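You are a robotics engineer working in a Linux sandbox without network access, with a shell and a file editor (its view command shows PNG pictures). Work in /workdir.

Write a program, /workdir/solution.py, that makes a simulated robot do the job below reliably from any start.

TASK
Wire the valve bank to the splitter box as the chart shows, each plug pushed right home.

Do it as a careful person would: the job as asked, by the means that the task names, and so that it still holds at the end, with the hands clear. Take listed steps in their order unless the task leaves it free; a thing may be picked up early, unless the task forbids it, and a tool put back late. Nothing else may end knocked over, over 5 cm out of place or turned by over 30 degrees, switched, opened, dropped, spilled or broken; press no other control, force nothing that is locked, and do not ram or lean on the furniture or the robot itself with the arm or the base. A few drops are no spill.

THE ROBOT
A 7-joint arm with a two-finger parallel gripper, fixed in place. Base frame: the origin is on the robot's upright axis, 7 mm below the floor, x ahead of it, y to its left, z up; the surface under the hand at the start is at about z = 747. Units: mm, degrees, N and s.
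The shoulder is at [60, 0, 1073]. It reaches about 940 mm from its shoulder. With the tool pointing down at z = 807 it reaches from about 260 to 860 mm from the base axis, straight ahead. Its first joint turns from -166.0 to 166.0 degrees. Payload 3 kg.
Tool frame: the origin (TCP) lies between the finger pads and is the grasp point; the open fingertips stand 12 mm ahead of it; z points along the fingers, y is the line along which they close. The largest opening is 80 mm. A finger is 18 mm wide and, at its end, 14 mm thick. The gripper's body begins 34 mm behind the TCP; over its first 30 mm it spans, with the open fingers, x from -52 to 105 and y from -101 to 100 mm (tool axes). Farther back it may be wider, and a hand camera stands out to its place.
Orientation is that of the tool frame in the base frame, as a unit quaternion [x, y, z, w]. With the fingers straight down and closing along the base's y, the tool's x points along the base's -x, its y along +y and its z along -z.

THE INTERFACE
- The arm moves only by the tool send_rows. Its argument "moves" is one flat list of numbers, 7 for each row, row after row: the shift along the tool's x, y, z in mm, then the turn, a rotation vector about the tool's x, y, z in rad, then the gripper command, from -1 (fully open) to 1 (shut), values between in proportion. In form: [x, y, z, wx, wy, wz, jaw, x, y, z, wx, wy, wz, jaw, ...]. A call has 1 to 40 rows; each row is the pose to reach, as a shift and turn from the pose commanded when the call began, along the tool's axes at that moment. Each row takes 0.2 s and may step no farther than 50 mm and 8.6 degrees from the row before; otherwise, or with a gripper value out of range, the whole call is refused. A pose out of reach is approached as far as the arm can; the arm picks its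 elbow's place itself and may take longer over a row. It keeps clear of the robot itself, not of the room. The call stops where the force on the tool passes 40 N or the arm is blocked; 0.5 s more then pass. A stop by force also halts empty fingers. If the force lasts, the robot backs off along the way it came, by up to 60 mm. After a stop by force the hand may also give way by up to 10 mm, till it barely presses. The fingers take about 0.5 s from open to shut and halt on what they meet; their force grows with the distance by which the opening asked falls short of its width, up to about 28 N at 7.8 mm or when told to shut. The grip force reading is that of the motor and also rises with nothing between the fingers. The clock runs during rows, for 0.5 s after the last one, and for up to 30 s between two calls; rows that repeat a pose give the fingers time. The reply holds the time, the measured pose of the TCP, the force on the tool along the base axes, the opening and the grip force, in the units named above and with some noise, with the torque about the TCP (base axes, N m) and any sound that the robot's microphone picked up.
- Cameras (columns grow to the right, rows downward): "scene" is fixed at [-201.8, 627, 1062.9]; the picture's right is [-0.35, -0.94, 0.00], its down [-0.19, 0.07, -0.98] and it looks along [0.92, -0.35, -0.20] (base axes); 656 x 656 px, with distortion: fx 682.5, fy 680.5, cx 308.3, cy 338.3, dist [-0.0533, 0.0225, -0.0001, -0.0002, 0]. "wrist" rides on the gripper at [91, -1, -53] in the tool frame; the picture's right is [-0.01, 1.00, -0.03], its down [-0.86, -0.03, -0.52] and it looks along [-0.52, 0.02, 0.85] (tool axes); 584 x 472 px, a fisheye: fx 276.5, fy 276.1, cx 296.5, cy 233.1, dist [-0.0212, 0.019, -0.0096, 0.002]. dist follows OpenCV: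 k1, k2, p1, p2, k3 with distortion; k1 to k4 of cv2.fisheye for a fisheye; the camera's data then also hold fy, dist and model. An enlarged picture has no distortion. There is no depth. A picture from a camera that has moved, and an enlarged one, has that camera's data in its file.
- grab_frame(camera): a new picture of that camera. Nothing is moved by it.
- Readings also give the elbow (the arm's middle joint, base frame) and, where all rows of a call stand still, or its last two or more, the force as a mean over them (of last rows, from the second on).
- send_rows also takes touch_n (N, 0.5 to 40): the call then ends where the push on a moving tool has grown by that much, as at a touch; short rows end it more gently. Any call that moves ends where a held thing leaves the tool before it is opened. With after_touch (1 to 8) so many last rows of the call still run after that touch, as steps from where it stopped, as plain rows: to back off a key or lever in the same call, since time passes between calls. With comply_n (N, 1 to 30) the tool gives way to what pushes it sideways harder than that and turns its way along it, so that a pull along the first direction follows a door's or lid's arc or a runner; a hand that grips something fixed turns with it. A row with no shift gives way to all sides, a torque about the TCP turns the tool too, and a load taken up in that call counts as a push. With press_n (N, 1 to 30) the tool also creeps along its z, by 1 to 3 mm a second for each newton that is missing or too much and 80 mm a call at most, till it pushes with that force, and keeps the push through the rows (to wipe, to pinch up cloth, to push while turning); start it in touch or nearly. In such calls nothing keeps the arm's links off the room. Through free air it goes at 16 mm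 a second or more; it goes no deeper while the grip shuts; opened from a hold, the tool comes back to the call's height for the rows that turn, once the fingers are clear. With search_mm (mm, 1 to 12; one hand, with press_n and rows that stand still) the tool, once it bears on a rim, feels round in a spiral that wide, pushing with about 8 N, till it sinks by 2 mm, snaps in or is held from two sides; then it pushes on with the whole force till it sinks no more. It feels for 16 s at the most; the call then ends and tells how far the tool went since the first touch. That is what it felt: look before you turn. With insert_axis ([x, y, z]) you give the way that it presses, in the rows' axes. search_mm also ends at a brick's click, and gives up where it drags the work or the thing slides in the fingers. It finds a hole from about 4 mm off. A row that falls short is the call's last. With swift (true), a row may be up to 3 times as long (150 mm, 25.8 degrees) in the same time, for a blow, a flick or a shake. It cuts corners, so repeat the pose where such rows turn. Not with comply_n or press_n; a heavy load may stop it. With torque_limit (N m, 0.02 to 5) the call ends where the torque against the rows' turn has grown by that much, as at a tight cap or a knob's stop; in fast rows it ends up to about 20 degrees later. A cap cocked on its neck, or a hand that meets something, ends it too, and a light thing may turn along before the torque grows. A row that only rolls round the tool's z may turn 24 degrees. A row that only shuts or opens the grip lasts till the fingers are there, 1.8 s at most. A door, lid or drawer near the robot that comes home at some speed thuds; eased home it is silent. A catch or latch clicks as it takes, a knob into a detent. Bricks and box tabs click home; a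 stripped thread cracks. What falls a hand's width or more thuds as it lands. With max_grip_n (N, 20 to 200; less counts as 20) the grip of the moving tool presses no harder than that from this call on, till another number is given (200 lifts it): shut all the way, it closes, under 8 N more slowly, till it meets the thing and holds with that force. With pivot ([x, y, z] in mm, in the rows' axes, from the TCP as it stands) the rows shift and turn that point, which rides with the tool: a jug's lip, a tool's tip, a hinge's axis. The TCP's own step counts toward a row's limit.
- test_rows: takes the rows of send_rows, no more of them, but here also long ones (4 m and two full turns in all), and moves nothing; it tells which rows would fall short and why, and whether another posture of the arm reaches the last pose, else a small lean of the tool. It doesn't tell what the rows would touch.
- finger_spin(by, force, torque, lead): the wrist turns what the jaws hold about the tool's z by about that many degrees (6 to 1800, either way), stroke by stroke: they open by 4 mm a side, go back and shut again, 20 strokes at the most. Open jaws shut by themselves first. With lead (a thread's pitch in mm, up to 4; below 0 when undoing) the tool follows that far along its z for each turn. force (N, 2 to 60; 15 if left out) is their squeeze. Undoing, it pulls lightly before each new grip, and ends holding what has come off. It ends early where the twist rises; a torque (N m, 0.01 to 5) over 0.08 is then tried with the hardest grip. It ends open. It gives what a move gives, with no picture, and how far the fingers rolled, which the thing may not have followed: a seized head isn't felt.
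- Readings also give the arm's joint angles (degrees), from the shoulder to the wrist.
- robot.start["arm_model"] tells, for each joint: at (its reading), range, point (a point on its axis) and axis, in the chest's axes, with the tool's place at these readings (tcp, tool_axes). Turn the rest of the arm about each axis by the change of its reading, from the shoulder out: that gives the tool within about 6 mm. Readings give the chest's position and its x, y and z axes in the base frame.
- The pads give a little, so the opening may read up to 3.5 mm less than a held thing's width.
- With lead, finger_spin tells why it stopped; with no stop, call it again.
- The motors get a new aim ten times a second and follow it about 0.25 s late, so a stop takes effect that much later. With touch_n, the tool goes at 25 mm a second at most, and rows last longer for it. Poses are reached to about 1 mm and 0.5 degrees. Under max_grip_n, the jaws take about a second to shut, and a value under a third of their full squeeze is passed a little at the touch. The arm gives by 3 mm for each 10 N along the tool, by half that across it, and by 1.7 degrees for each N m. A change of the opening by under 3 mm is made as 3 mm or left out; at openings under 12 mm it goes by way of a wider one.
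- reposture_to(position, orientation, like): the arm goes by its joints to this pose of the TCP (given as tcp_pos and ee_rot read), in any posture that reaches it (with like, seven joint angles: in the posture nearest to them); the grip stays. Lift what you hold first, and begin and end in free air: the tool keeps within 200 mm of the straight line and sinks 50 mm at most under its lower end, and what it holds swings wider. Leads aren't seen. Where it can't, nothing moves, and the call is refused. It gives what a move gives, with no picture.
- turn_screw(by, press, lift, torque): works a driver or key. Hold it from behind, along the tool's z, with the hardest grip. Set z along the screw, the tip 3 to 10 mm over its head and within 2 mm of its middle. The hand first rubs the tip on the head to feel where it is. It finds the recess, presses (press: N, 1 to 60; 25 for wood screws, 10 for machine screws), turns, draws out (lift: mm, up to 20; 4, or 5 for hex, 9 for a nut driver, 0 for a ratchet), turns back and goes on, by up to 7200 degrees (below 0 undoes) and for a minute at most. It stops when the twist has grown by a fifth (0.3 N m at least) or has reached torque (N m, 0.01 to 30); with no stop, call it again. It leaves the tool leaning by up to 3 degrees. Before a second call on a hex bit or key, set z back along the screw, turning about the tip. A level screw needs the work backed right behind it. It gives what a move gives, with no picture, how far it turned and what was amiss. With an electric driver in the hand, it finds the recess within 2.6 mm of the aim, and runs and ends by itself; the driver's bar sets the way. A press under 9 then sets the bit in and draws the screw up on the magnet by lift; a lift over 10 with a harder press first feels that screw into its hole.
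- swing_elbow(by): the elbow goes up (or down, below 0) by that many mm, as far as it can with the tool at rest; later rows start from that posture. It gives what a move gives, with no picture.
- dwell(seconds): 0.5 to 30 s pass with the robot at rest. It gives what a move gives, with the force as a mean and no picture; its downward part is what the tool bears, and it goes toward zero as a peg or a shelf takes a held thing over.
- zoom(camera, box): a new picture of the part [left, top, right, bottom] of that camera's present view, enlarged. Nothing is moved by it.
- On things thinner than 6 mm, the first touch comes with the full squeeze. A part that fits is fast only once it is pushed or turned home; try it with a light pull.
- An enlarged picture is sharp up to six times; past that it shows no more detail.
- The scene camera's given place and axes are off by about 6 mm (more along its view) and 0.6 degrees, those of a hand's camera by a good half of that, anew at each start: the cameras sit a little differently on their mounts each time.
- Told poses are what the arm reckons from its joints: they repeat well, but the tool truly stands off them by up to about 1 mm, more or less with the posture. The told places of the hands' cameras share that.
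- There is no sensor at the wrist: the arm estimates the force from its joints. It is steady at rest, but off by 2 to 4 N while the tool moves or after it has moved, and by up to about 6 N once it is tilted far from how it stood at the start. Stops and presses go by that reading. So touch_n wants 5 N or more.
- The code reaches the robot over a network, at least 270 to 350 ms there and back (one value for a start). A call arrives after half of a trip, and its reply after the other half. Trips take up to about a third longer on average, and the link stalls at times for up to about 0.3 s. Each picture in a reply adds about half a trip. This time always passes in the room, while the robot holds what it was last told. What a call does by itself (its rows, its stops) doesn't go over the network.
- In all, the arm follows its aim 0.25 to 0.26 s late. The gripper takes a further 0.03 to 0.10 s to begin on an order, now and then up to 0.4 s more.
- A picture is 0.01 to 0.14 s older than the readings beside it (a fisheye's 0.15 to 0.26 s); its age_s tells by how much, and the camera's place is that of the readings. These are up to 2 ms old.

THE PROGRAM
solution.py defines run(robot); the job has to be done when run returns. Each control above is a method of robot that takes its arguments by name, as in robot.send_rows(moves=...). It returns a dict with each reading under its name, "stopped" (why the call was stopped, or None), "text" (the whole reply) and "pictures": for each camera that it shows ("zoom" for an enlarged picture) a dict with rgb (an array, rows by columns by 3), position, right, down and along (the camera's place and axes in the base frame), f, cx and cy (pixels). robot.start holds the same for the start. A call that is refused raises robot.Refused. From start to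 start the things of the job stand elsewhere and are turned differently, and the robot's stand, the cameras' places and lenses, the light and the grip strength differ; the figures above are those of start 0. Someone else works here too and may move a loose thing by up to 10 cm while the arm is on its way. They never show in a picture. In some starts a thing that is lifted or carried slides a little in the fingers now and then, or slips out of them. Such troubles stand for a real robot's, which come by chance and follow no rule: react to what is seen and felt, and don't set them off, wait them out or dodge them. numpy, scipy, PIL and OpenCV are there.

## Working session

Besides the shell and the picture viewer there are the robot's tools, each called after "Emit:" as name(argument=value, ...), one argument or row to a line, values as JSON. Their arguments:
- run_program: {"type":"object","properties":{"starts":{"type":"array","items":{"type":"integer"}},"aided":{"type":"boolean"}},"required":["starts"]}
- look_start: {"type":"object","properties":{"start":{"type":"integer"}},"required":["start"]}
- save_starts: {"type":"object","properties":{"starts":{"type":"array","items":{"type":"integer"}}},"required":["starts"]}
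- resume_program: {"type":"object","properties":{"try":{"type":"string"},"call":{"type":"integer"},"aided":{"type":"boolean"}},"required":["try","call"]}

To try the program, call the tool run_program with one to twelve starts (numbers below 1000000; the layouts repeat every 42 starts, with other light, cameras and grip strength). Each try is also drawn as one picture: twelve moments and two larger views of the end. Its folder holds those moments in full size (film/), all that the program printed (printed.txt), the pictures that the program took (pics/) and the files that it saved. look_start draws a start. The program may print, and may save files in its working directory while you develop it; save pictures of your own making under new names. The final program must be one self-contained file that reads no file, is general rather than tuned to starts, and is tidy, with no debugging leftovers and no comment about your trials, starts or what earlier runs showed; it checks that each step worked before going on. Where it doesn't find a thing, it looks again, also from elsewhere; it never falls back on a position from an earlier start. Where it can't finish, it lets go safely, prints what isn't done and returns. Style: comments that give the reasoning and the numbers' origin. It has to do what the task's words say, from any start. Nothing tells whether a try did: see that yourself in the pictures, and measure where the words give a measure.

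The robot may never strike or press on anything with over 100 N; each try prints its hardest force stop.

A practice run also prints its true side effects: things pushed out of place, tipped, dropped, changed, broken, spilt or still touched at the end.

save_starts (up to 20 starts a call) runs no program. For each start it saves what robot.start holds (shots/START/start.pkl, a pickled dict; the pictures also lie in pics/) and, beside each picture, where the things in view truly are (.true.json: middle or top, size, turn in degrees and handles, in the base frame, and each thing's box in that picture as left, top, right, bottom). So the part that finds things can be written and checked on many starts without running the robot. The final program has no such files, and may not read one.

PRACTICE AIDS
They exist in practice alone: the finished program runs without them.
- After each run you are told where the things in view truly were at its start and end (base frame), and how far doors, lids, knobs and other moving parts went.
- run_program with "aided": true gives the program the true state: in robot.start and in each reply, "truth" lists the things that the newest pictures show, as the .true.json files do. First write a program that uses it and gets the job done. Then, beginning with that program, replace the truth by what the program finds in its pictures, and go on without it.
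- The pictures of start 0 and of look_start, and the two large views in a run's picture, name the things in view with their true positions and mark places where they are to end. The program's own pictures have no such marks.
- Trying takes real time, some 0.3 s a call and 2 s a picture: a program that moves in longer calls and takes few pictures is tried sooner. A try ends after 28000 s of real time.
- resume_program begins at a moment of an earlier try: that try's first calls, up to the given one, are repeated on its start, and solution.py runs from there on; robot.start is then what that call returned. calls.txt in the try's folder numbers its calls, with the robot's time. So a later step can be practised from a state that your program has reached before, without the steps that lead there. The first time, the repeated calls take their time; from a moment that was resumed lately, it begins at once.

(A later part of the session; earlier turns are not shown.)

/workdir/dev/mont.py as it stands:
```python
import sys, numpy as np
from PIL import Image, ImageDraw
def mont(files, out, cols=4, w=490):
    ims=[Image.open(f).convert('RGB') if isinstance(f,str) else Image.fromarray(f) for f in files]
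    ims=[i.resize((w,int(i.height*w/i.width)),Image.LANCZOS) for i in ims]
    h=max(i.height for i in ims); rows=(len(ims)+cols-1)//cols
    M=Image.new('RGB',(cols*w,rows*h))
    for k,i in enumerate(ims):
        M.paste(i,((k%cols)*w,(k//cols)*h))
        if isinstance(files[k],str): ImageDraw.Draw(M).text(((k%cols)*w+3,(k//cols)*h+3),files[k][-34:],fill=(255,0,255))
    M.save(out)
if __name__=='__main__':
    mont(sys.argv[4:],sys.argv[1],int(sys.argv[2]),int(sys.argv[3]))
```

```bash
mkdir -p /workdir/dev/src; cd /workdir/dev/src; df -h /workdir | tail -1
cat > a_head.py <<'EOF'
"""Wire the valve bank to the splitter box as the chart shows.

The wrist camera finds the eight port labels, calibrates itself on them and reads the chart. Then,
plug by plug, the robot surveys the leads, takes a plug (moving it to a free place first where the
hand can't get a straight grip), sights it against its socket and presses it home.

Frames, all as 4 x 4 poses in mm and with angles in degrees:
  board: origin on top of the board's middle, x from the valves to the splitter, y toward the chart.
  hand:  origin between the fingertips, x away from the camera, z up the fingers.
  plug:  origin in the middle of the coloured body, x toward the tip.
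"""
import itertools
from collections import Counter, namedtuple

import cv2
import numpy as np
from numpy.linalg import inv, norm
from scipy import ndimage
from scipy.optimize import least_squares
from scipy.spatial.transform import Rotation

COLOURS = ("red", "yellow", "green", "blue")
PORTS = "1234ABCD"

# The parts at nominal size, measured in calibrated pictures. Blocks and plugs share one scale
# factor, which is found from the spacing of the labels.
BLOCK_X, BLOCK_Y = np.repeat([-150.0, 160.0], 4), 40.0     # middle of each port's block; not scaled
PORT_X = np.outer([60.0, 46.0], np.arange(4) - 1.5).ravel()
LABEL_Y, LABEL_Z, LABEL_SIZE = -25.0, np.repeat([68.6, 72.0], 4), (26.5, 28.8)
SOCKET_Y, SOCKET_Z = -44.8, 49.6
PLUG_TIP, NOSE_LENGTH, PLUG_WIDTH = 32.0, 10.0, 15.0
CABLE_RADIUS = 2.2
BOARD_THICKNESS = 8.0

# The robot, from its description.
SHOULDER = np.array([60.0, 0.0, 1073.0])
TABLE_Z = 747.0             # good to 10 mm: only used to aim the first look
FINGERTIP = 12.0            # ahead of the TCP
WIDE_OPEN = 80.0
# The hand's outline as boxes (low corner, high corner), measured by touch and in pictures.
HAND_BOXES = np.array([[(-20, -101, 46), (20, 101, 62)],        # body, tapering toward the fingers
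                       [(-25, -101, 62), (25, 101, 77)],
                       [(-32, -101, 77), (32, 101, 112)],
                       [(20, -22, 58), (52, 22, 112)],          # connector
                       [(-112, -20, 44), (-70, 20, 90)],        # camera
                       [(-70, -12, 70), (-25, 12, 112)],        # its bracket
                       [(-45, -45, 112), (45, 45, 220)]], float)  # wrist
TRAVEL_Z = 95.0             # fingertips at this height pass over the blocks (78 at most)


class Setback(Exception):
    """A step did not work out; the text says how."""


# ---------------------------------------------------------------------------------------- geometry

def pose(position=(0, 0, 0), heading=0.0, pitch=0.0, roll=0.0):
    """The pose whose x axis points to `heading` and rises by `pitch`."""
    result = np.eye(4)
    result[:3, :3] = Rotation.from_euler("ZYX", [heading, -pitch, roll], degrees=True).as_matrix()
    result[:3, 3] = position
    return result


def angles(frame):
    """Heading, pitch and roll of a pose."""
    return Rotation.from_matrix(frame[:3, :3]).as_euler("ZYX", degrees=True) * [1, -1, 1]


def shifted(frame, shift):
    return pose(shift) @ frame


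def at_height(frame, z):
    return shifted(frame, (0, 0, z - frame[2, 3]))


def apply(frame, points):
    return np.asarray(points, float) @ frame[:3, :3].T + frame[:3, 3]


def wrap(angle):
    return (angle + 180) % 360 - 180


def grid(*axes):
    """All combinations of the given x, y and z values; a single value adds no dimension."""
    return np.stack(np.meshgrid(*axes, indexing="ij"), -1).squeeze().astype(float)


def box_distance(points, boxes):
    """Each point's distance from the nearest box, below 0 inside it."""
    beyond = np.maximum(boxes[:, 0] - points[:, None], points[:, None] - boxes[:, 1])
    return (norm(np.maximum(beyond, 0), axis=2) + np.minimum(beyond.max(2), 0)).min(1)


def ray_range(origin, rays, boxes):
    """How far each ray gets before it enters one of the boxes."""
    reach = np.full(rays.shape[:-1], 1e4)
    for low, high in boxes:
        a, b = (low - origin) / (rays + 1e-9), (high - origin) / (rays + 1e-9)
        enter, leave = np.minimum(a, b).max(-1), np.maximum(a, b).min(-1)
        reach = np.where((enter > 0) & (enter < leave), np.minimum(reach, enter), reach)
    return reach


EOF
cat > b_arm.py <<'EOF'
# --------------------------------------------------------------------------------------------- arm

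TOOL_IN_HAND = pose((0, 0, FINGERTIP), pitch=180)


class Arm:
    """Moves the hand to poses given in the board frame."""

    def __init__(self, robot):
        self.robot = robot
        self.board = np.eye(4)
        self.opening = WIDE_OPEN
        self.reply = robot.start
        self.sounds = []
        self.commanded = self.measured()

    def measured(self):
        """The hand's pose in the base frame."""
        tool = pose(self.reply["tcp_pos"])
        tool[:3, :3] = Rotation.from_quat(self.reply["ee_rot"]).as_matrix()
        return tool @ inv(TOOL_IN_HAND)

    @property
    def hand(self):
        return inv(self.board) @ self.measured()

    @property
    def aim(self):
        return inv(self.board) @ self.commanded

    @property
    def force(self):
        return np.asarray(self.reply.get("mean force", self.reply["ft_force"])) @ self.board[:3, :3]

    @property
    def width(self):
        return self.reply["gripper_width"]

    def twist(self, hand):
        """The hand's heading against the arm's own, which joint 7 has to make up; the number
        jumps in the middle of the sector that this joint can't reach."""
        hand = self.board @ hand
        x, y, _ = hand[:3, 3] - SHOULDER
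        return wrap(angles(hand)[0] - np.degrees(np.arctan2(y, x)) - 45) + 45

    def stretch(self, hand):
        """Distance from the shoulder to the wrist's centre, which by the arm's model lies 207 mm
        behind the TCP and 88 mm off the tool's axis. The straight arm spans 719 mm."""
        x, y, z = apply(inv(self.board @ hand), SHOULDER)
        return np.hypot(np.hypot(x, y) - 88, z - 207 - FINGERTIP)

    def reaches(self, hand):
        return self.stretch(hand) < 713 and -108 < self.twist(hand) < 198

    def rows(self, hands):
        """Rows count from the commanded pose, which no reply tells: so it is tracked here."""
        moves = []
        for hand in hands:
            step = inv(self.aim @ TOOL_IN_HAND) @ hand @ TOOL_IN_HAND
            turn = Rotation.from_matrix(step[:3, :3]).as_rotvec()
            moves += [*step[:3, 3], *turn, 1 - 2 * self.opening / WIDE_OPEN]
        return [float(value) for value in moves]

    def send(self, hands, **options):
        """Run through the poses; true if nothing stopped the arm."""
        for first in range(0, len(hands), 40):
            part = hands[first:first + 40]
            self.reply = self.robot.send_rows(moves=self.rows(part), **options)
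            self.sounds.append(str(self.reply.get("heard", "")))
            if self.reply["stopped"]:
                self.commanded = self.measured()
                return False
            self.commanded = self.board @ part[-1]
        return True

    def go(self, *targets, step=40.0, opening=None, **options):
        """Straight lines through the targets, at most `step` mm and 7 degrees a row."""
        if opening is not None:
            self.opening = opening
        hands = [self.aim]
        for target in targets:
            start = hands[-1]
            shift, turn = target[:3, 3] - start[:3, 3], wrap(angles(target) - angles(start))
            turn[0] += 360 * round((self.twist(target) - self.twist(start) - turn[0]) / 360)
            count = int(max(norm(shift) / step, norm(turn) / 7)) + 1
            hands += [pose(start[:3, 3] + shift * k / count, *(angles(start) + turn * k / count))
                      for k in range(1, count + 1)]
        return self.send(hands[1:] + hands[-1:], **options)

    def travel(self, target, opening=None):
        """Bring the empty hand to a pose in free air, by way of the travel height."""
        if self.aim[2, 3] < TRAVEL_Z - 2:
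            self.go(at_height(self.aim, TRAVEL_Z), step=25)
        arrived = self.go(target, opening=opening)
        # Unloaded, the hand stands where it was told to, give or take its joints' friction.
        self.commanded = self.measured()
        return arrived

    def grip(self, opening):
        self.opening = opening
        self.send([self.aim] * 3)


EOF
cat > c_view.py <<'EOF'
# ---------------------------------------------------------------------------------------- pictures

class View:
    """A picture with its camera's model and pose."""

    def __init__(self, picture):
        self.rgb = np.asarray(picture["rgb"], np.float32)
        self.told = pose(picture["position"])
        axes = np.array([picture["right"], picture["down"], picture["along"]], float).T
        self.told[:3, :3] = Rotation.from_matrix(axes).as_matrix()
        self.camera = self.told
        self.focal = np.array([picture["f"], picture.get("fy", picture["f"])], float)
        self.centre = np.array([picture["cx"], picture["cy"]], float)
        self.fisheye = picture.get("model") == "fisheye"
        k = picture.get("dist", np.zeros(5))
        self.radial = [k[3], k[2], k[1], k[0], 1] if self.fisheye else [k[4], k[1], k[0], 1]

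    def place(self, board, mount):
        """Refer the camera to the board frame; `mount` is its error, a shift and a turn."""
        error = pose(mount[:3])
        error[:3, :3] = Rotation.from_rotvec(mount[3:], degrees=True).as_matrix()
        self.camera = inv(board) @ self.told @ error
        return self

    @property
    def position(self):
        return self.camera[:3, 3]

    def project(self, points):
        local = apply(inv(self.camera), points)
        aside, ahead = np.hypot(local[..., :1], local[..., 1:2]) + 1e-9, local[..., 2:]
        radius = np.arctan2(aside, ahead) if self.fisheye else aside / np.maximum(ahead, 1e-3)
        radius = np.minimum(radius, 1.6)        # far outside the picture the polynomial folds back
        radius = radius * np.polyval(self.radial, radius ** 2)
        return local[..., :2] * (radius / aside) * self.focal + self.centre

    def rays(self, pixels):
        xy = (np.asarray(pixels, float) - self.centre) / self.focal
        radius = distorted = norm(xy, axis=-1, keepdims=True) + 1e-9
        for _ in range(5):
            radius = distorted / np.polyval(self.radial, radius ** 2)
        angle = radius if self.fisheye else np.arctan(radius)
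        local = np.concatenate([xy / distorted * np.sin(angle), np.cos(angle)], -1)
        return local @ self.camera[:3, :3].T

    def sample(self, image, points, order=1):
        """The values of a one-channel image where the points show; 0 outside the picture."""
        pixels = self.project(points)
        return ndimage.map_coordinates(image, [pixels[..., 1], pixels[..., 0]], order=order,
                                       output=np.float32)

    def sample_rgb(self, points):
        return np.stack([self.sample(self.rgb[..., k], points) for k in range(3)], -1)

    @property
    def grey(self):
        return self.rgb.mean(-1)


def colour_masks(rgb):
    """A mask for each lead colour. The beige board has yellow's hue, but a saturation under 0.25;
    in near-black pixels hue is only noise."""
    hue, saturation, value = cv2.split(cv2.cvtColor(rgb / np.float32(255), cv2.COLOR_RGB2HSV))
    vivid = (saturation > 0.38) & (saturation * value > 0.07)
    hue = (hue + 30) % 360 - 30
    spans = ((-25, 20), (32, 70), (95, 170), (200, 250))
    return {colour: vivid & (hue > low) & (hue < high) for colour, (low, high) in zip(COLOURS, spans)}


def peak(profile):
    """Index of the maximum, refined by a parabola through its neighbours."""
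    i = int(np.clip(np.argmax(profile), 1, len(profile) - 2))
    a, b, c = profile[i - 1:i + 2]
    return i + np.clip(0.5 * (a - c) / min(a - 2 * b + c, -1e-9), -1, 1)


EOF
cat > d_bench.py <<'EOF'
# --------------------------------------------------------------------------------- board and chart

def guess_board(view):
    """A rough board pose from the scene camera: the leads are a strip about 580 mm long in which
    thin lines of all four colours run side by side, some 95 mm in front of the board's middle."""
    spots = []
    for mask in colour_masks(view.rgb).values():
        patches = ndimage.maximum_filter(ndimage.minimum_filter(mask, 11), 15)
        rays = view.rays(np.argwhere(mask & ~patches)[:, ::-1])
        rays = rays[rays[:, 2] < -0.1]
        spots.append(view.position + rays * (TABLE_Z + 5 - view.position[2]) / rays[:, 2:])
    xs, ys = np.arange(-800, 801, 20), np.arange(300, 901, 20)
    guesses = []
    for yaw in range(-180, 180, 3):
        score = 0
        for points in spots:
            x, y, _ = apply(pose(heading=-yaw), points).T
            cells = (np.histogram2d(x, y, [xs, ys])[0] > 0).astype(float)
            near = sum(ndimage.maximum_filter1d(cells, size, axis=1) for size in (3, 5, 7))
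            score = score + np.sqrt(np.abs(ndimage.uniform_filter1d(near, 29, 0, mode="constant")))
        i, j = np.unravel_index(score.argmax(), score.shape)
        origin = (xs[i] + 10, ys[j] + 10 + 95, TABLE_Z)
        guesses.append((score[i, j], pose(heading=yaw) @ pose(origin)))
    return max(guesses, key=lambda guess: guess[0])[1]


def label_places(scale):
    return np.c_[BLOCK_X + PORT_X * scale, np.full(8, BLOCK_Y + LABEL_Y * scale), LABEL_Z * scale]


def label_candidates(view, middle, half_x, half_y):
    """Middles of the bright, printed, label-sized rectangles in a level patch around `middle`.
    The light is unknown, so every grey level is tried as the threshold."""
    plane = middle + grid(np.arange(-half_x, half_x, 0.5), np.arange(-half_y, half_y, 0.5), [0])
    grey = view.sample(view.grey, plane, order=3)
    hits = []
    for level in range(60, 250, 8):
        bright = (grey > level).astype(np.uint8)
        for outline in cv2.findContours(bright, cv2.RETR_LIST, cv2.CHAIN_APPROX_SIMPLE)[0]:
            (j, i), size, _ = cv2.minAreaRect(outline)
            if min(size) < 40 or max(size) > 74 or cv2.contourArea(outline, oriented=True) > 0:
                continue                        # not 20 to 37 mm across, or a hole
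            inner = bright[max(int(i) - 18, 0):int(i) + 18, max(int(j) - 18, 0):int(j) + 18]
            if cv2.contourArea(cv2.convexHull(outline)) > 0.87 * np.prod(size) and inner.mean() < 0.85:
                hits.append(plane[0, 0] + (i / 2, j / 2, 0))
    hits, labels = np.array(hits), []
    while len(hits):
        same = norm(hits - hits[0], axis=1) < 8
        labels.append(np.median(hits[same], 0))
        hits = hits[~same]
    return np.reshape(labels, (-1, 3))


def find_labels(view):
    """The eight labels in the order of PORTS: two evenly spaced fours on one line. Else None."""
    points = label_candidates(view, (0, 0, 72), 420, 200)
    fours = []
    for first, last in itertools.permutations(points, 2):
        pitch = (last - first) / 3
        if 38 < norm(pitch) < 72 and abs(pitch[1]) < 0.7 * pitch[0]:
            miss = norm(points - np.linspace(first, last, 4)[:, None], axis=2)
            if miss.min(1).max() < 5:
                fours.append((norm(pitch), points[miss.argmin(1)]))
    best, least = None, 6.0
    for (wide, valves), (narrow, splitter) in itertools.permutations(fours, 2):
        labels, line = np.r_[valves, splitter], splitter.mean(0) - valves.mean(0)
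        if 0.72 < narrow / wide < 0.85 and 270 < norm(line) < 350 and line[0] > 0:
            crooked = np.abs(np.cross(labels - labels.mean(0), line)[:, 2]).max() / norm(line)
            if crooked < least:
                best, least = labels, crooked
    return best


def label_pixel(view, place, scale):
    """Where the label expected at `place` shows, from its four edges; None if it isn't clear."""
    sight = place - view.position
    if -sight[2] < 0.55 * norm(sight):          # too slanted
        return None
    near = [point for point in label_candidates(view, place, 30, 30) if norm(point - place) < 10]
    if not near:
        return None
    middle, offsets, grey = near[0], np.arange(-3, 3.01, 0.1), view.grey
    for axis, size in enumerate(LABEL_SIZE):
        strip = grid(size * scale / 2 + offsets, np.arange(-11, 11.1, 0.5), [0])
        edges = []
        for heading in (90 * axis, 90 * axis + 180):
            profile = view.sample(grey, apply(pose(middle, heading), strip)).mean(1)
            fall = -ndimage.gaussian_filter1d(profile, 5, order=1, mode="nearest")
            edges.append(offsets[0] + 0.1 * peak(fall))
        if abs(sum(edges)) > 2.5:
            return None
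        middle[axis] += (edges[0] - edges[1]) / 2
    return view.project(middle)


def chart_votes(view):
    """Below the chart's rows of terminals, 1234 and ABCD, eight coloured lines run down, one from
    each. Every scan line that crosses two full sets of colours gives a vote for their order."""
    plane = apply(pose((0, 280, 120), roll=-30), grid(np.arange(-380, 380), [0], np.arange(-120, 230)))
    masks = colour_masks(view.sample_rgb(plane))
    codes = sum((k + 1) * masks[colour] for k, colour in enumerate(COLOURS)).astype(np.uint8)
    votes = Counter()
    for slant in range(-15, 16, 3):
        for line in ndimage.rotate(codes, slant, order=0).T:
            runs = [COLOURS[code - 1] for code, run in itertools.groupby(line.tolist())
                    if code and 2 <= len(list(run)) <= 25]
            if len(runs) == 8 and set(runs[:4]) == set(runs[4:]) == set(COLOURS):
                votes[tuple(runs)] += 1
    return votes


class Bench:
    """What stays put: the board, its blocks and sockets, and the wrist camera's calibration."""

    # Hand poses (position, heading, pitch) that see the labels from many sides. Turning the hand
    # tells the camera's offset from the board's place; leaning it does the same for their heights.
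    LOOKS = (((-100, -60, 158), 30, 0), ((-150, -20, 158), 90, 0), ((-200, -50, 135), 165, -25),
             ((-290, -100, 118), 180, 0), ((110, -60, 158), 150, 0), ((160, -70, 190), 90, 20),
             ((210, -60, 138), 20, 0), ((140, -30, 140), 60, -10))

    def __init__(self, robot, arm):
        self.robot, self.arm = robot, arm
        self.mount, self.scale = np.zeros(6), 1.0
        self.gains = {"wrist": 1.0, "zoom": 1.0}
        self.calibrate(*self.find_board())
        s = self.scale
        self.face = BLOCK_Y + SOCKET_Y * s
        self.sockets = [np.array([x, self.face, SOCKET_Z * s]) for x in BLOCK_X + PORT_X * s]
        # Half length, setback from the sockets' face and height of: the valves' base, coils and
        # bodies, the splitter's base and its box.
        parts = zip(BLOCK_X[[0, 0, 0, 4, 4]], ((125, 0, 31), (109, 0, 69), (114, 38, 75),
                                               (100, 0, 21), (92, 0, 72)))
        self.blocks = np.array([[(x - half * s, self.face + back * s, 0),
                                 (x + half * s, self.face + 88 * s, height * s)]
                                for x, (half, back, height) in parts])

    def view(self, reply, camera):
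        view = View(reply["pictures"][camera]).place(self.arm.board, self.mount)
        view.rgb = view.rgb * np.float32(self.gains[camera])
        return view

    def look(self):
        view = self.view(self.robot.grab_frame(camera="wrist"), "wrist")
        self.last_view, self.last_hand = view, self.arm.measured()
        return view

    def zoom(self, point, half):
        """An enlarged picture of the square that reaches `half` pixels around the point."""
        before = self.last_view.place(self.arm.board, self.mount)
        moved = inv(self.arm.board) @ self.last_hand @ inv(self.arm.hand)
        limit = np.array(before.rgb.shape[1::-1]) - half
        x, y = (int(value) for value in np.clip(before.project(apply(moved, point)), half, limit))
        box = [x - half, y - half, x + half, y + half]
        return self.view(self.robot.zoom(camera="wrist", box=box), "zoom")

    def find_board(self):
        """Look where the scene camera shows the leads, and failing that all along the table."""
        first = guess_board(View(self.robot.start["pictures"]["scene"]))
        guesses = [first @ pose(shift) for shift in ((0, 0, 0), (60, 30, -30), (-60, 30, -30))]
        guesses += [pose(SHOULDER * (1, 0, 0), azimuth - 90) @ pose((0, 670, TABLE_Z))
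                    for azimuth in range(90, -91, -15)]
        for self.arm.board in guesses:
            self.arm.travel(pose((0, -100, 238), 90))
            view = self.look()
            labels = find_labels(view)
            if labels is not None:
                return view, labels
        raise Setback("the valve bank and the splitter box were not found")

    def calibrate(self, overview, labels):
        """Fit the board's pose, the parts' scale and the camera's mount to sightings of the labels."""
        sightings = [(overview, port, overview.project(label)) for port, label in enumerate(labels)]
        line = labels[4:].mean(0) - labels[:4].mean(0)
        self.arm.board = (self.arm.board @ pose(labels.mean(0), np.degrees(np.arctan2(line[1], line[0])))
                          @ pose(-label_places(1.0).mean(0)))
        self.adjust(sightings)
        for position, heading, pitch in self.LOOKS:
            self.arm.travel(self.within_reach(pose(position, heading, pitch)))
            view = self.look()
            for port, place in enumerate(label_places(self.scale)):
                pixel = label_pixel(view, place, self.scale)
                if pixel is not None:
                    sightings.append((view, port, pixel))
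            misses = self.adjust(sightings)
        if np.sum(misses < 1.0) < 20:
            raise Setback("the labels were not seen well enough to measure the board")
        self.balance("wrist", [sighting[:2] for sighting in sightings])
        close = self.zoom(label_places(self.scale)[4:].mean(0), 150)
        self.balance("zoom", [(close, port) for port in range(4, 8)])

    def adjust(self, sightings):
        """Bundle adjustment; returns by how many pixels it misses each sighting."""
        def residuals(x):
            self.arm.board, self.scale, self.mount = pose(x[:3], x[3]), x[4], x[5:]
            for view in {sighting[0] for sighting in sightings}:
                view.place(self.arm.board, self.mount)
            places = label_places(self.scale)
            misses = [view.project(places[port]) - pixel for view, port, pixel in sightings]
            # Edges are good to half a pixel; the mount is said to be good to 3 mm and 0.35 degrees.
            return np.r_[np.ravel(misses) / 0.5, self.mount[:3] / 3, self.mount[3:] / 0.35]

        start = np.r_[self.arm.board[:3, 3], angles(self.arm.board)[0], self.scale, self.mount]
        best = least_squares(residuals, start, loss="soft_l1", x_scale="jac").x
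        return norm(residuals(best)[:-6].reshape(-1, 2), axis=1) * 0.5

    def balance(self, camera, labels):
        """White balance on the black-on-white labels, leaving out pixels that are clipped."""
        patch = grid(np.arange(-11, 11, 0.5), np.arange(-12, 12, 0.5), [0])
        rgb = np.concatenate([view.sample_rgb(label_places(self.scale)[port] + patch).reshape(-1, 3)
                              for view, port in labels])
        rgb = rgb[(rgb.max(1) < 240) & (rgb.min(1) > 70)]
        if len(rgb) > 50:
            self.gains[camera] = np.median(rgb.mean(1, keepdims=True) / rgb, 0)

    def within_reach(self, hand):
        """A viewpoint drawn toward the robot as far as the arm needs."""
        toward = (apply(inv(self.arm.board), SHOULDER) - hand[:3, 3]) * (1, 1, 0)
        return shifted(hand, toward / norm(toward) * max(self.arm.stretch(hand) - 695, 0))

    def read_chart(self):
        """The colour that the chart shows for each of PORTS."""
        votes = Counter()
        for x, y, pitch in ((0, -80, 38), (-90, -60, 42), (90, -60, 42), (0, -160, 45), (0, 0, 35)):
            self.arm.travel(pose((x, y, 240), 90, pitch))
            votes += chart_votes(self.look())
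            votes += chart_votes(self.zoom((0, 280, 140), 190))
            for order, count in votes.most_common(1):
                if count >= 8 and count > 0.8 * sum(votes.values()):
                    return order
        raise Setback("the chart could not be read")


EOF
cat > ../tail.py <<'EOF'


# ---- development recorder
import pickle as _pickle, traceback as _tb
class _Rec:
    def __init__(s, robot):
        s._r = robot; s.start = robot.start; s.Refused = robot.Refused; s.log = [('start', {}, s._strip(robot.start))]
    def _strip(s, r):
        r = dict(r)
        r['pictures'] = {k: {a: b for a, b in p.items() if a != 'rgb'} for k, p in r.get('pictures', {}).items()}
        return r
    def __getattr__(s, name):
        f = getattr(s._r, name)
        def g(**k):
            r = f(**k); s.log.append((name, k, s._strip(r))); return r
        return g
_run = run
def run(robot):
    import builtins, sys
    rec = _Rec(robot); out = open('notes.txt', 'w')
    globals()['print'] = lambda *a, **k: (builtins.print(f'[{len(rec.log)-1}]', *a, file=out, flush=True))
    try: _run(rec)
    except Exception: _tb.print_exc(file=sys.stdout); _tb.print_exc(file=out)
    finally:
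        _pickle.dump(rec.log, open('log.pkl', 'wb')); out.close()
        builtins.print(''.join(open('notes.txt').readlines()[-1:]))
EOF
cat > ../replay.py <<'EOF'
import sys, pickle, glob, importlib.util, numpy as np, cv2
sys.path.insert(0,'/workdir/dev')
from mont import mont
np.set_printoptions(precision=2,suppress=True,linewidth=200)
def load(run):
    d=f'/workdir/runs/{run}'; L=pickle.load(open(d+'/log.pkl','rb'))
    files=sorted(glob.glob(d+'/pics/*.png'),key=lambda f:int(f.split('/')[-1].split('_')[0]))
    for n,k,r in L:
        for cam,p in r.get('pictures',{}).items():
            f=next(f for f in files if f.endswith(cam+'.png')); files.remove(f); p['file']=f
            p['rgb']=cv2.imread(f)[...,::-1].copy()
    return L
class End(BaseException): pass
class Fake:
    class Refused(Exception): pass
    def __init__(s,L,stop=None): s.L=L; s.i=0; s.start=L[0][2]; s.stop=stop or len(L)
    def __getattr__(s,name):
        def g(**k):
            s.i+=1
            if s.i>=s.stop or s.L[s.i][0]!=name: raise End(f'{s.i} {name}')
            return s.L[s.i][2]
        return g
def module(path='/workdir/dev/prog.py'):
    sp=importlib.util.spec_from_file_location('prog',path); m=importlib.util.module_from_spec(sp); sys.modules['prog']=m; sp.loader.exec_module(m); return m
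def truth(L,name):
    for n,k,r in L:
        for t in r.get('truth',[]):
            if t['name']==name: return t
EOF
cat > ../build.sh <<'EOF'
#!/bin/bash
# build.sh [final]
cd /workdir/dev; cat src/*.py > prog.py
if [ "$1" = final ]; then cp prog.py ../solution.py; else cat prog.py $1 tail.py > ../solution.py; fi
python3 -m py_compile ../solution.py && rm -rf ../__pycache__
EOF
chmod +x ../build.sh
cat > /tmp/t1.py <<'EOF'
def run(robot):
    arm=Arm(robot); b=Bench(robot,arm)
    print(b.read_chart(), b.scale, b.mount, b.gains)
    for x in (-255,255):
        for dx,y in ((65,-40),(0,-160),(-65,-40)):
            arm.travel(b.within_reach(pose((x+dx,y,130),90))); b.look()
    for h in (pose((160,-20,5),270,-45),pose((160,-20,5),300,-45),pose((460,220,5),90,0),pose((160,-120,5),90,0)):
        r=robot.test_rows(moves=arm.rows([at_height(h,100),h])); print(arm.twist(h),arm.stretch(h),{k:v for k,v in r.items() if k not in('truth',)})
    print('end')
EOF
../build.sh /tmp/t1.py
```

```text
/dev/vda        252G  1.8G   80G   3% /
```

Emit:
run_program(
  starts=[4,5,12,13,17,24,25,18],
  aided=true,
)

```text
start 4: the program ran to its end; ended at 54 s after 38 calls; force stops 0; side effects: none; picture: runs/011_start4/film.png
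truly, at the start (base frame, mm): yellow lead middle [619.0, -50.0, 744.0]; yellow plug middle [593.0, 226.0, 748.0], turned 17.0 degrees; yellow plug middle [668.0, -334.0, 748.0], turned -161.0 degrees; red lead middle [608.0, -5.0, 745.0]; red plug middle [577.0, 269.0, 748.0], turned 50.0 degrees; red plug middle [629.0, -296.0, 748.0], turned -173.0 degrees; green lead middle [565.0, -51.0, 744.0]; green plug middle [535.0, 234.0, 748.0], turned 17.0 degrees; green plug middle [600.0, -331.0, 748.0], turned -172.0 degrees; blue lead middle [529.0, -48.0, 743.0]; blue plug middle [502.0, 212.0, 748.0], turned 40.0 degrees; blue plug middle [562.0, -310.0, 748.0], turned -173.0 degrees; wiring board middle [669.0, -14.0, 736.0], turned -83.0 degrees; valve bank middle [689.0, 140.0, 778.0], turned -83.0 degrees; splitter box middle [728.0, -168.0, 777.0], turned -83.0 degrees
truly, at the end (base frame, mm): yellow lead middle [619.0, -50.0, 744.0]; yellow plug middle [593.0, 226.0, 748.0], turned 17.0 degrees; yellow plug middle [668.0, -334.0, 748.0], turned -161.0 degrees; red lead middle [608.0, -5.0, 745.0]; red plug middle [577.0, 269.0, 748.0], turned 50.0 degrees; red plug middle [629.0, -296.0, 748.0], turned -173.0 degrees; green lead middle [565.0, -51.0, 744.0]; green plug middle [535.0, 234.0, 748.0], turned 17.0 degrees; green plug middle [600.0, -331.0, 748.0], turned -172.0 degrees; blue lead middle [529.0, -48.0, 743.0]; blue plug middle [502.0, 212.0, 748.0], turned 40.0 degrees; blue plug middle [562.0, -310.0, 748.0], turned -173.0 degrees; splitter box middle [728.0, -168.0, 777.0], turned -83.0 degrees; wiring board middle [669.0, -14.0, 736.0], turned -83.0 degrees; valve bank middle [689.0, 140.0, 778.0], turned -83.0 degrees; wiring chart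 middle [952.0, 43.0, 872.0], turned -84.0 degrees
[38] end

start 5: the program ran to its end; ended at 56 s after 38 calls; force stops 0; side effects: none; picture: runs/011_start5/film.png
truly, at the start (base frame, mm): yellow lead middle [630.0, 421.0, 743.0]; yellow plug middle [451.0, 649.0, 747.0], turned 50.0 degrees; yellow plug middle [846.0, 250.0, 747.0], turned -91.0 degrees; red lead middle [594.0, 442.0, 743.0]; red plug middle [391.0, 626.0, 747.0], turned 84.0 degrees; red plug middle [786.0, 227.0, 747.0], turned -132.0 degrees; green lead middle [567.0, 370.0, 743.0]; green plug middle [398.0, 582.0, 747.0], turned 61.0 degrees; green plug middle [745.0, 224.0, 748.0], turned -73.0 degrees; blue lead middle [556.0, 390.0, 743.0]; blue plug middle [350.0, 576.0, 747.0], turned 54.0 degrees; blue plug middle [741.0, 175.0, 747.0], turned -140.0 degrees
truly, at the end (base frame, mm): yellow lead middle [630.0, 421.0, 743.0]; yellow plug middle [451.0, 649.0, 747.0], turned 50.0 degrees; yellow plug middle [846.0, 250.0, 747.0], turned -91.0 degrees; red lead middle [594.0, 442.0, 743.0]; red plug middle [391.0, 626.0, 747.0], turned 84.0 degrees; red plug middle [786.0, 227.0, 747.0], turned -132.0 degrees; green lead middle [567.0, 370.0, 743.0]; green plug middle [398.0, 582.0, 747.0], turned 61.0 degrees; green plug middle [745.0, 224.0, 748.0], turned -73.0 degrees; blue lead middle [556.0, 390.0, 743.0]; blue plug middle [350.0, 576.0, 747.0], turned 54.0 degrees; blue plug middle [741.0, 175.0, 747.0], turned -140.0 degrees; splitter box middle [788.0, 389.0, 774.0], turned -45.0 degrees; wiring board middle [648.0, 476.0, 736.0], turned -45.0 degrees; valve bank middle [570.0, 610.0, 775.0], turned -45.0 degrees; wiring chart middle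 [842.0, 697.0, 872.0], turned -46.0 degrees
[38] end

start 12: the program ran to its end; ended at 55 s after 38 calls; force stops 0; side effects: none; picture: runs/011_start12/film.png
truly, at the start (base frame, mm): yellow lead middle [609.0, -167.0, 757.0]; yellow plug middle [645.0, 70.0, 759.0], turned -66.0 degrees; yellow plug middle [666.0, -431.0, 758.0], turned 167.0 degrees; red lead middle [603.0, -169.0, 754.0]; red plug middle [586.0, 125.0, 758.0], turned 3.0 degrees; red plug middle [619.0, -462.0, 758.0], turned -177.0 degrees; green lead middle [572.0, -225.0, 754.0]; green plug middle [539.0, 38.0, 759.0], turned 5.0 degrees; green plug middle [588.0, -505.0, 758.0], turned 180.0 degrees; blue lead middle [534.0, -180.0, 754.0]; blue plug middle [541.0, 101.0, 758.0], turned -29.0 degrees; blue plug middle [551.0, -471.0, 758.0], turned -177.0 degrees; wiring board middle [679.0, -184.0, 747.0], turned -87.0 degrees; valve bank middle [710.0, -32.0, 787.0], turned -87.0 degrees; splitter box middle [727.0, -342.0, 786.0], turned -87.0 degrees
truly, at the end (base frame, mm): yellow lead middle [609.0, -167.0, 757.0]; yellow plug middle [645.0, 70.0, 759.0], turned -66.0 degrees; yellow plug middle [666.0, -431.0, 758.0], turned 167.0 degrees; red lead middle [603.0, -169.0, 754.0]; red plug middle [586.0, 125.0, 758.0], turned 3.0 degrees; red plug middle [619.0, -462.0, 758.0], turned -177.0 degrees; green lead middle [572.0, -225.0, 754.0]; green plug middle [539.0, 38.0, 759.0], turned 5.0 degrees; green plug middle [588.0, -505.0, 758.0], turned 180.0 degrees; blue lead middle [534.0, -180.0, 754.0]; blue plug middle [541.0, 101.0, 758.0], turned -29.0 degrees; blue plug middle [551.0, -471.0, 758.0], turned -177.0 degrees; splitter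 box middle [727.0, -342.0, 786.0], turned -87.0 degrees; wiring board middle [679.0, -184.0, 747.0], turned -87.0 degrees; wiring chart middle [951.0, -169.0, 871.0], turned -87.0 degrees; valve bank middle [710.0, -32.0, 787.0], turned -87.0 degrees
[38] end

start 13: the program ran to its end; ended at 54 s after 38 calls; force stops 0; side effects: none; picture: runs/011_start13/film.png
truly, at the start (base frame, mm): yellow lead middle [589.0, 461.0, 751.0]; yellow plug middle [407.0, 636.0, 753.0], turned 3.0 degrees; yellow plug middle [807.0, 336.0, 753.0], turned -123.0 degrees; red lead middle [563.0, 462.0, 749.0]; red plug middle [334.0, 647.0, 753.0], turned 51.0 degrees; red plug middle [792.0, 277.0, 753.0], turned -130.0 degrees; green lead middle [576.0, 426.0, 750.0]; green plug middle [344.0, 596.0, 753.0], turned 51.0 degrees; green plug middle [784.0, 251.0, 755.0], turned -157.0 degrees; blue lead middle [547.0, 419.0, 751.0]; blue plug middle [313.0, 566.0, 753.0], turned 52.0 degrees; blue plug middle [753.0, 221.0, 753.0], turned -129.0 degrees
truly, at the end (base frame, mm): yellow lead middle [589.0, 461.0, 751.0]; yellow plug middle [407.0, 636.0, 753.0], turned 3.0 degrees; yellow plug middle [807.0, 336.0, 753.0], turned -123.0 degrees; red lead middle [563.0, 462.0, 749.0]; red plug middle [334.0, 647.0, 753.0], turned 51.0 degrees; red plug middle [792.0, 277.0, 753.0], turned -130.0 degrees; green lead middle [576.0, 426.0, 750.0]; green plug middle [344.0, 596.0, 753.0], turned 51.0 degrees; green plug middle [784.0, 251.0, 755.0], turned -157.0 degrees; blue lead middle [547.0, 419.0, 751.0]; blue plug middle [313.0, 566.0, 753.0], turned 52.0 degrees; blue plug middle [753.0, 221.0, 753.0], turned -129.0 degrees; splitter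 box middle [775.0, 438.0, 782.0], turned -39.0 degrees; wiring board middle [627.0, 509.0, 742.0], turned -39.0 degrees; valve bank middle [535.0, 633.0, 783.0], turned -39.0 degrees; wiring chart middle [807.0, 724.0, 874.0], turned -39.0 degrees
[38] end

start 17: the program ran to its end; ended at 58 s after 38 calls; force stops 0; side effects: none; picture: runs/011_start17/film.png
truly, at the start (base frame, mm): yellow lead middle [535.0, 491.0, 752.0]; yellow plug middle [309.0, 681.0, 757.0], turned 50.0 degrees; yellow plug middle [762.0, 301.0, 757.0], turned -130.0 degrees; red lead middle [496.0, 482.0, 752.0]; red plug middle [307.0, 656.0, 757.0], turned 37.0 degrees; red plug middle [713.0, 297.0, 757.0], turned -130.0 degrees; green lead middle [511.0, 445.0, 752.0]; green plug middle [290.0, 620.0, 757.0], turned 35.0 degrees; green plug middle [722.0, 246.0, 757.0], turned -132.0 degrees; blue lead middle [444.0, 453.0, 752.0]; blue plug middle [244.0, 625.0, 757.0], turned 11.0 degrees; blue plug middle [654.0, 263.0, 757.0], turned -135.0 degrees
truly, at the end (base frame, mm): yellow lead middle [535.0, 491.0, 752.0]; yellow plug middle [309.0, 681.0, 757.0], turned 50.0 degrees; yellow plug middle [762.0, 301.0, 757.0], turned -130.0 degrees; red lead middle [496.0, 482.0, 752.0]; red plug middle [307.0, 656.0, 757.0], turned 37.0 degrees; red plug middle [713.0, 297.0, 757.0], turned -130.0 degrees; green lead middle [511.0, 445.0, 752.0]; green plug middle [290.0, 620.0, 757.0], turned 35.0 degrees; green plug middle [722.0, 246.0, 757.0], turned -132.0 degrees; blue lead middle [444.0, 453.0, 752.0]; blue plug middle [244.0, 625.0, 757.0], turned 11.0 degrees; blue plug middle [654.0, 263.0, 757.0], turned -135.0 degrees; splitter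 box middle [698.0, 460.0, 787.0], turned -40.0 degrees; wiring board middle [551.0, 533.0, 745.0], turned -40.0 degrees; valve bank middle [461.0, 659.0, 788.0], turned -40.0 degrees; wiring chart middle [716.0, 745.0, 868.0], turned -40.0 degrees
[38] end

start 24: the program ran to its end; ended at 58 s after 38 calls; force stops 0; side effects: none; picture: runs/011_start24/film.png
truly, at the start (base frame, mm): yellow lead middle [634.0, -15.0, 743.0]; yellow plug middle [607.0, 278.0, 747.0], turned 5.0 degrees; yellow plug middle [661.0, -307.0, 747.0], turned -175.0 degrees; red lead middle [596.0, 2.0, 744.0]; red plug middle [580.0, 274.0, 747.0], turned 31.0 degrees; red plug middle [631.0, -263.0, 748.0], turned -142.0 degrees; green lead middle [579.0, -29.0, 744.0]; green plug middle [545.0, 229.0, 748.0], turned 20.0 degrees; green plug middle [597.0, -281.0, 747.0], turned -159.0 degrees; blue lead middle [538.0, 15.0, 743.0]; blue plug middle [557.0, 296.0, 747.0], turned -31.0 degrees; blue plug middle [571.0, -272.0, 747.0], turned -172.0 degrees; valve bank middle [700.0, 157.0, 775.0], turned -85.0 degrees
truly, at the end (base frame, mm): yellow lead middle [634.0, -15.0, 743.0]; yellow plug middle [607.0, 278.0, 747.0], turned 5.0 degrees; yellow plug middle [661.0, -307.0, 747.0], turned -175.0 degrees; red lead middle [596.0, 2.0, 744.0]; red plug middle [580.0, 274.0, 747.0], turned 31.0 degrees; red plug middle [631.0, -263.0, 748.0], turned -142.0 degrees; green lead middle [579.0, -29.0, 744.0]; green plug middle [545.0, 229.0, 748.0], turned 20.0 degrees; green plug middle [597.0, -281.0, 747.0], turned -159.0 degrees; blue lead middle [538.0, 15.0, 743.0]; blue plug middle [557.0, 296.0, 747.0], turned -31.0 degrees; blue plug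 middle [571.0, -272.0, 747.0], turned -172.0 degrees; splitter box middle [728.0, -152.0, 774.0], turned -85.0 degrees; wiring board middle [674.0, 4.0, 736.0], turned -85.0 degrees; wiring chart middle [952.0, 20.0, 855.0], turned -82.0 degrees; valve bank middle [700.0, 157.0, 775.0], turned -85.0 degrees
[38] end

start 25: the program ran to its end; ended at 54 s after 38 calls; force stops 0; side effects: none; picture: runs/011_start25/film.png
truly, at the start (base frame, mm): yellow lead middle [481.0, 310.0, 753.0]; yellow plug middle [352.0, 547.0, 757.0], turned 29.0 degrees; yellow plug middle [720.0, 190.0, 758.0], turned -94.0 degrees; red lead middle [488.0, 376.0, 752.0]; red plug middle [280.0, 583.0, 757.0], turned 45.0 degrees; red plug middle [696.0, 170.0, 757.0], turned -135.0 degrees; green lead middle [486.0, 335.0, 753.0]; green plug middle [272.0, 526.0, 757.0], turned 34.0 degrees; green plug middle [694.0, 136.0, 757.0], turned -130.0 degrees; blue lead middle [437.0, 337.0, 752.0]; blue plug middle [235.0, 531.0, 757.0], turned 43.0 degrees; blue plug middle [615.0, 143.0, 757.0], turned -162.0 degrees; valve bank middle [477.0, 549.0, 784.0], turned -45.0 degrees; wiring board middle [556.0, 416.0, 746.0], turned -45.0 degrees
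truly, at the end (base frame, mm): yellow lead middle [481.0, 310.0, 753.0]; yellow plug middle [352.0, 547.0, 757.0], turned 29.0 degrees; yellow plug middle [720.0, 190.0, 758.0], turned -94.0 degrees; red lead middle [488.0, 376.0, 752.0]; red plug middle [280.0, 583.0, 757.0], turned 45.0 degrees; red plug middle [696.0, 170.0, 757.0], turned -135.0 degrees; green lead middle [486.0, 335.0, 753.0]; green plug middle [272.0, 526.0, 757.0], turned 34.0 degrees; green plug middle [694.0, 136.0, 757.0], turned -130.0 degrees; blue lead middle [437.0, 337.0, 752.0]; blue plug middle [235.0, 531.0, 757.0], turned 43.0 degrees; blue plug middle [615.0, 143.0, 757.0], turned -162.0 degrees; splitter box middle [697.0, 331.0, 783.0], turned -45.0 degrees; wiring board middle [556.0, 416.0, 746.0], turned -45.0 degrees; wiring chart middle [747.0, 609.0, 879.0], turned -45.0 degrees; valve bank middle [477.0, 549.0, 784.0], turned -45.0 degrees
[38] end

start 18: the program ran to its end; ended at 53 s after 38 calls; force stops 0; side effects: none; picture: runs/011_start18/film.png
truly, at the start (base frame, mm): yellow lead middle [737.0, -83.0, 746.0]; yellow plug middle [708.0, 210.0, 751.0], turned 6.0 degrees; yellow plug middle [766.0, -377.0, 751.0], turned -174.0 degrees; red lead middle [698.0, -65.0, 746.0]; red plug middle [669.0, 224.0, 751.0], turned 17.0 degrees; red plug middle [680.0, -351.0, 751.0], turned 162.0 degrees; green lead middle [661.0, -106.0, 747.0]; green plug middle [645.0, 150.0, 751.0], turned -44.0 degrees; green plug middle [699.0, -388.0, 751.0], turned -174.0 degrees; blue lead middle [641.0, -52.0, 746.0]; blue plug middle [603.0, 230.0, 751.0], turned 6.0 degrees; blue plug middle [642.0, -327.0, 751.0], turned -167.0 degrees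; valve bank middle [801.0, 89.0, 781.0], turned -84.0 degrees; wiring board middle [777.0, -64.0, 739.0], turned -84.0 degrees
truly, at the end (base frame, mm): yellow lead middle [737.0, -83.0, 746.0]; yellow plug middle [708.0, 210.0, 751.0], turned 6.0 degrees; yellow plug middle [766.0, -377.0, 751.0], turned -174.0 degrees; red lead middle [698.0, -65.0, 746.0]; red plug middle [669.0, 224.0, 751.0], turned 17.0 degrees; red plug middle [680.0, -351.0, 751.0], turned 162.0 degrees; green lead middle [661.0, -106.0, 747.0]; green plug middle [645.0, 150.0, 751.0], turned -44.0 degrees; green plug middle [699.0, -388.0, 751.0], turned -174.0 degrees; blue lead middle [641.0, -52.0, 746.0]; blue plug middle [603.0, 230.0, 751.0], turned 6.0 degrees; blue plug middle [642.0, -327.0, 751.0], turned -167.0 degrees; splitter box middle [832.0, -220.0, 780.0], turned -84.0 degrees; wiring board middle [777.0, -64.0, 739.0], turned -84.0 degrees; wiring chart middle [1048.0, -37.0, 861.0], turned -84.0 degrees; valve bank middle [801.0, 89.0, 781.0], turned -84.0 degrees
[38] end
```

```bash
cd /workdir; for d in runs/011*; do head -2 $d/notes.txt | grep -v stopped| cut -c1-330; done; tail -5 runs/011_start4/notes.txt | cut -c1-900; tail -5 runs/011_start5/notes.txt | cut -c1-300
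cd dev; python3 -c "
from replay import *
ims=[]
for s in (24,12):
    L=load(f'011_start{s}'); ims+=[r['pictures']['wrist']['rgb'] for n,k,r in L if n=='grab_frame'][-6:][:3]+[[r['pictures']['zoom']['rgb'] for n,k,r in L if n=='zoom'][-1][:472]]
mont(ims,'/tmp/m.png',4,480)"
```

```text
[22] ('red', 'blue', 'yellow', 'green', 'red', 'green', 'blue', 'yellow') 0.9716110532424711 [ 3.7562609  -0.16918747 -2.15228045 -0.10089202  0.10680084 -0.3786909 ] {'wrist': array([0.9119998, 1.0000668, 1.1068759], dtype=float32), 'zoom': array([0.91979325, 0.95864993, 1.1507397 ], dtype=float32)}
[22] ('red', 'blue', 'yellow', 'green', 'red', 'green', 'blue', 'yellow') 0.9936705626752856 [-0.33917822  0.09958939  1.92047931  0.29129665  0.18253203 -0.12743471] {'wrist': array([0.9771167, 0.9556878, 1.0762569], dtype=float32), 'zoom': array([0.9121698, 0.9994708, 1.1078479], dtype=float32)}
[22] ('red', 'blue', 'yellow', 'green', 'red', 'green', 'blue', 'yellow') 1.0469889440319209 [ 0.00588008  2.15735449  1.73656463 -0.15073719 -0.25083821  0.26399286] {'wrist': array([0.96400934, 1.0275251 , 1.0093646 ], dtype=float32), 'zoom': array([0.9545685, 1.0345457, 1.0138886], dtype=float32)}
[22] ('red', 'blue', 'yellow', 'green', 'red', 'green', 'blue', 'yellow') 1.0030219255867845 [ 0.87862871  1.52196261 -6.67384411 -0.03061907  0.14117356 -0.27425934] {'wrist': array([1.0260655 , 1.0005965 , 0.97499424], dtype=float32), 'zoom': array([0.98783827, 1.0199939 , 0.9929604 ], dtype=float32)}
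[22] ('red', 'blue', 'yellow', 'green', 'red', 'green', 'blue', 'yellow') 0.9476983993014864 [-0.594963    0.01813912 -0.71016454 -0.52947826  0.02789773  0.02658683] {'wrist': array([0.9298817, 0.9938884, 1.0889113], dtype=float32), 'zoom': array([0.93719435, 0.95414317, 1.1314512 ], dtype=float32)}
[22] ('red', 'blue', 'yellow', 'green', 'red', 'green', 'blue', 'yellow') 0.9416827106763708 [-2.10494754 -1.94735065  0.68789732  0.05564733  0.14650791  0.47584711] {'wrist': array([0.95272493, 0.96426207, 1.0949086 ], dtype=float32), 'zoom': array([0.97542864, 0.9899358 , 1.0368892 ], dtype=float32)}
[22] ('red', 'blue', 'yellow', 'green', 'red', 'green', 'blue', 'yellow') 1.0229944612368926 [-3.08420483  2.55276543  5.55033158 -0.22018948 -0.04771201 -0.16357833] {'wrist': array([0.91130126, 0.9943099 , 1.114906  ], dtype=float32), 'zoom': array([0.9235219 , 0.96565974, 1.1347061 ], dtype=float32)}
[22] ('red', 'blue', 'yellow', 'green', 'red', 'green', 'blue', 'yellow') 0.9507841931880705 [-1.61869517  4.0202091  -2.53459568 -0.23926766  0.51253954 -0.02964532] {'wrist': array([0.955011 , 0.9669739, 1.0888598], dtype=float32), 'zoom': array([1.0015026, 0.9625058, 1.0391707], dtype=float32)}
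[35] 203.34139392122165 478.0648310115915 {'stopped': None, 'text': 'every row is in reach', 'every row is in reach': '', 'pictures': {}}
[36] -126.65860607877835 506.12757622002624 {'stopped': None, 'text': 'every row is in reach', 'every row is in reach': '', 'pictures': {}}
[37] 33.84691253586493 907.7694989906621 {'stopped': None, 'text': 'would fall short: row 1, 2 (row 1: the arm is stretched; short by 188.0 mm and 0.0 degrees; no clear posture reaches the last pose from here)', 'would fall short': 'row 1, 2 (row 1: the arm is stretched; short by 188.0 mm and 0.0 degrees; no clear posture reaches the last pose from here)', 'pictures': {}}
[38] 27.525702294264875 467.9214049423198 {'stopped': None, 'text': 'every row is in reach', 'every row is in reach': '', 'pictures': {}}
[38] end
[35] 197.6843667787328 600.9299569525396 {'stopped': None, 'text': 'every row is in reach', 'every row is in reach': '', 'pictures': {}}
[36] -132.31563322126715 624.3710259207377 {'stopped': None, 'text': 'every row is in reach', 'every row is in reach': '', 'pictures': {}}
[37] 28.750898235189055 1027.084925262229 {'stopped': None, 'text': 'would fall short: row 1, 2 (row 1: the arm is stretched; short by 324.0 mm and 0.0 degrees; no clear posture reaches the last pose from here)', 'would fall short': 'row 1, 2 (row 1: the arm is stretched; short by 324.0 mm and 0.0 d
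[38] 20.2666683224366 596.3548469494378 {'stopped': None, 'text': 'every row is in reach', 'every row is in reach': '', 'pictures': {}}
[38] end
```

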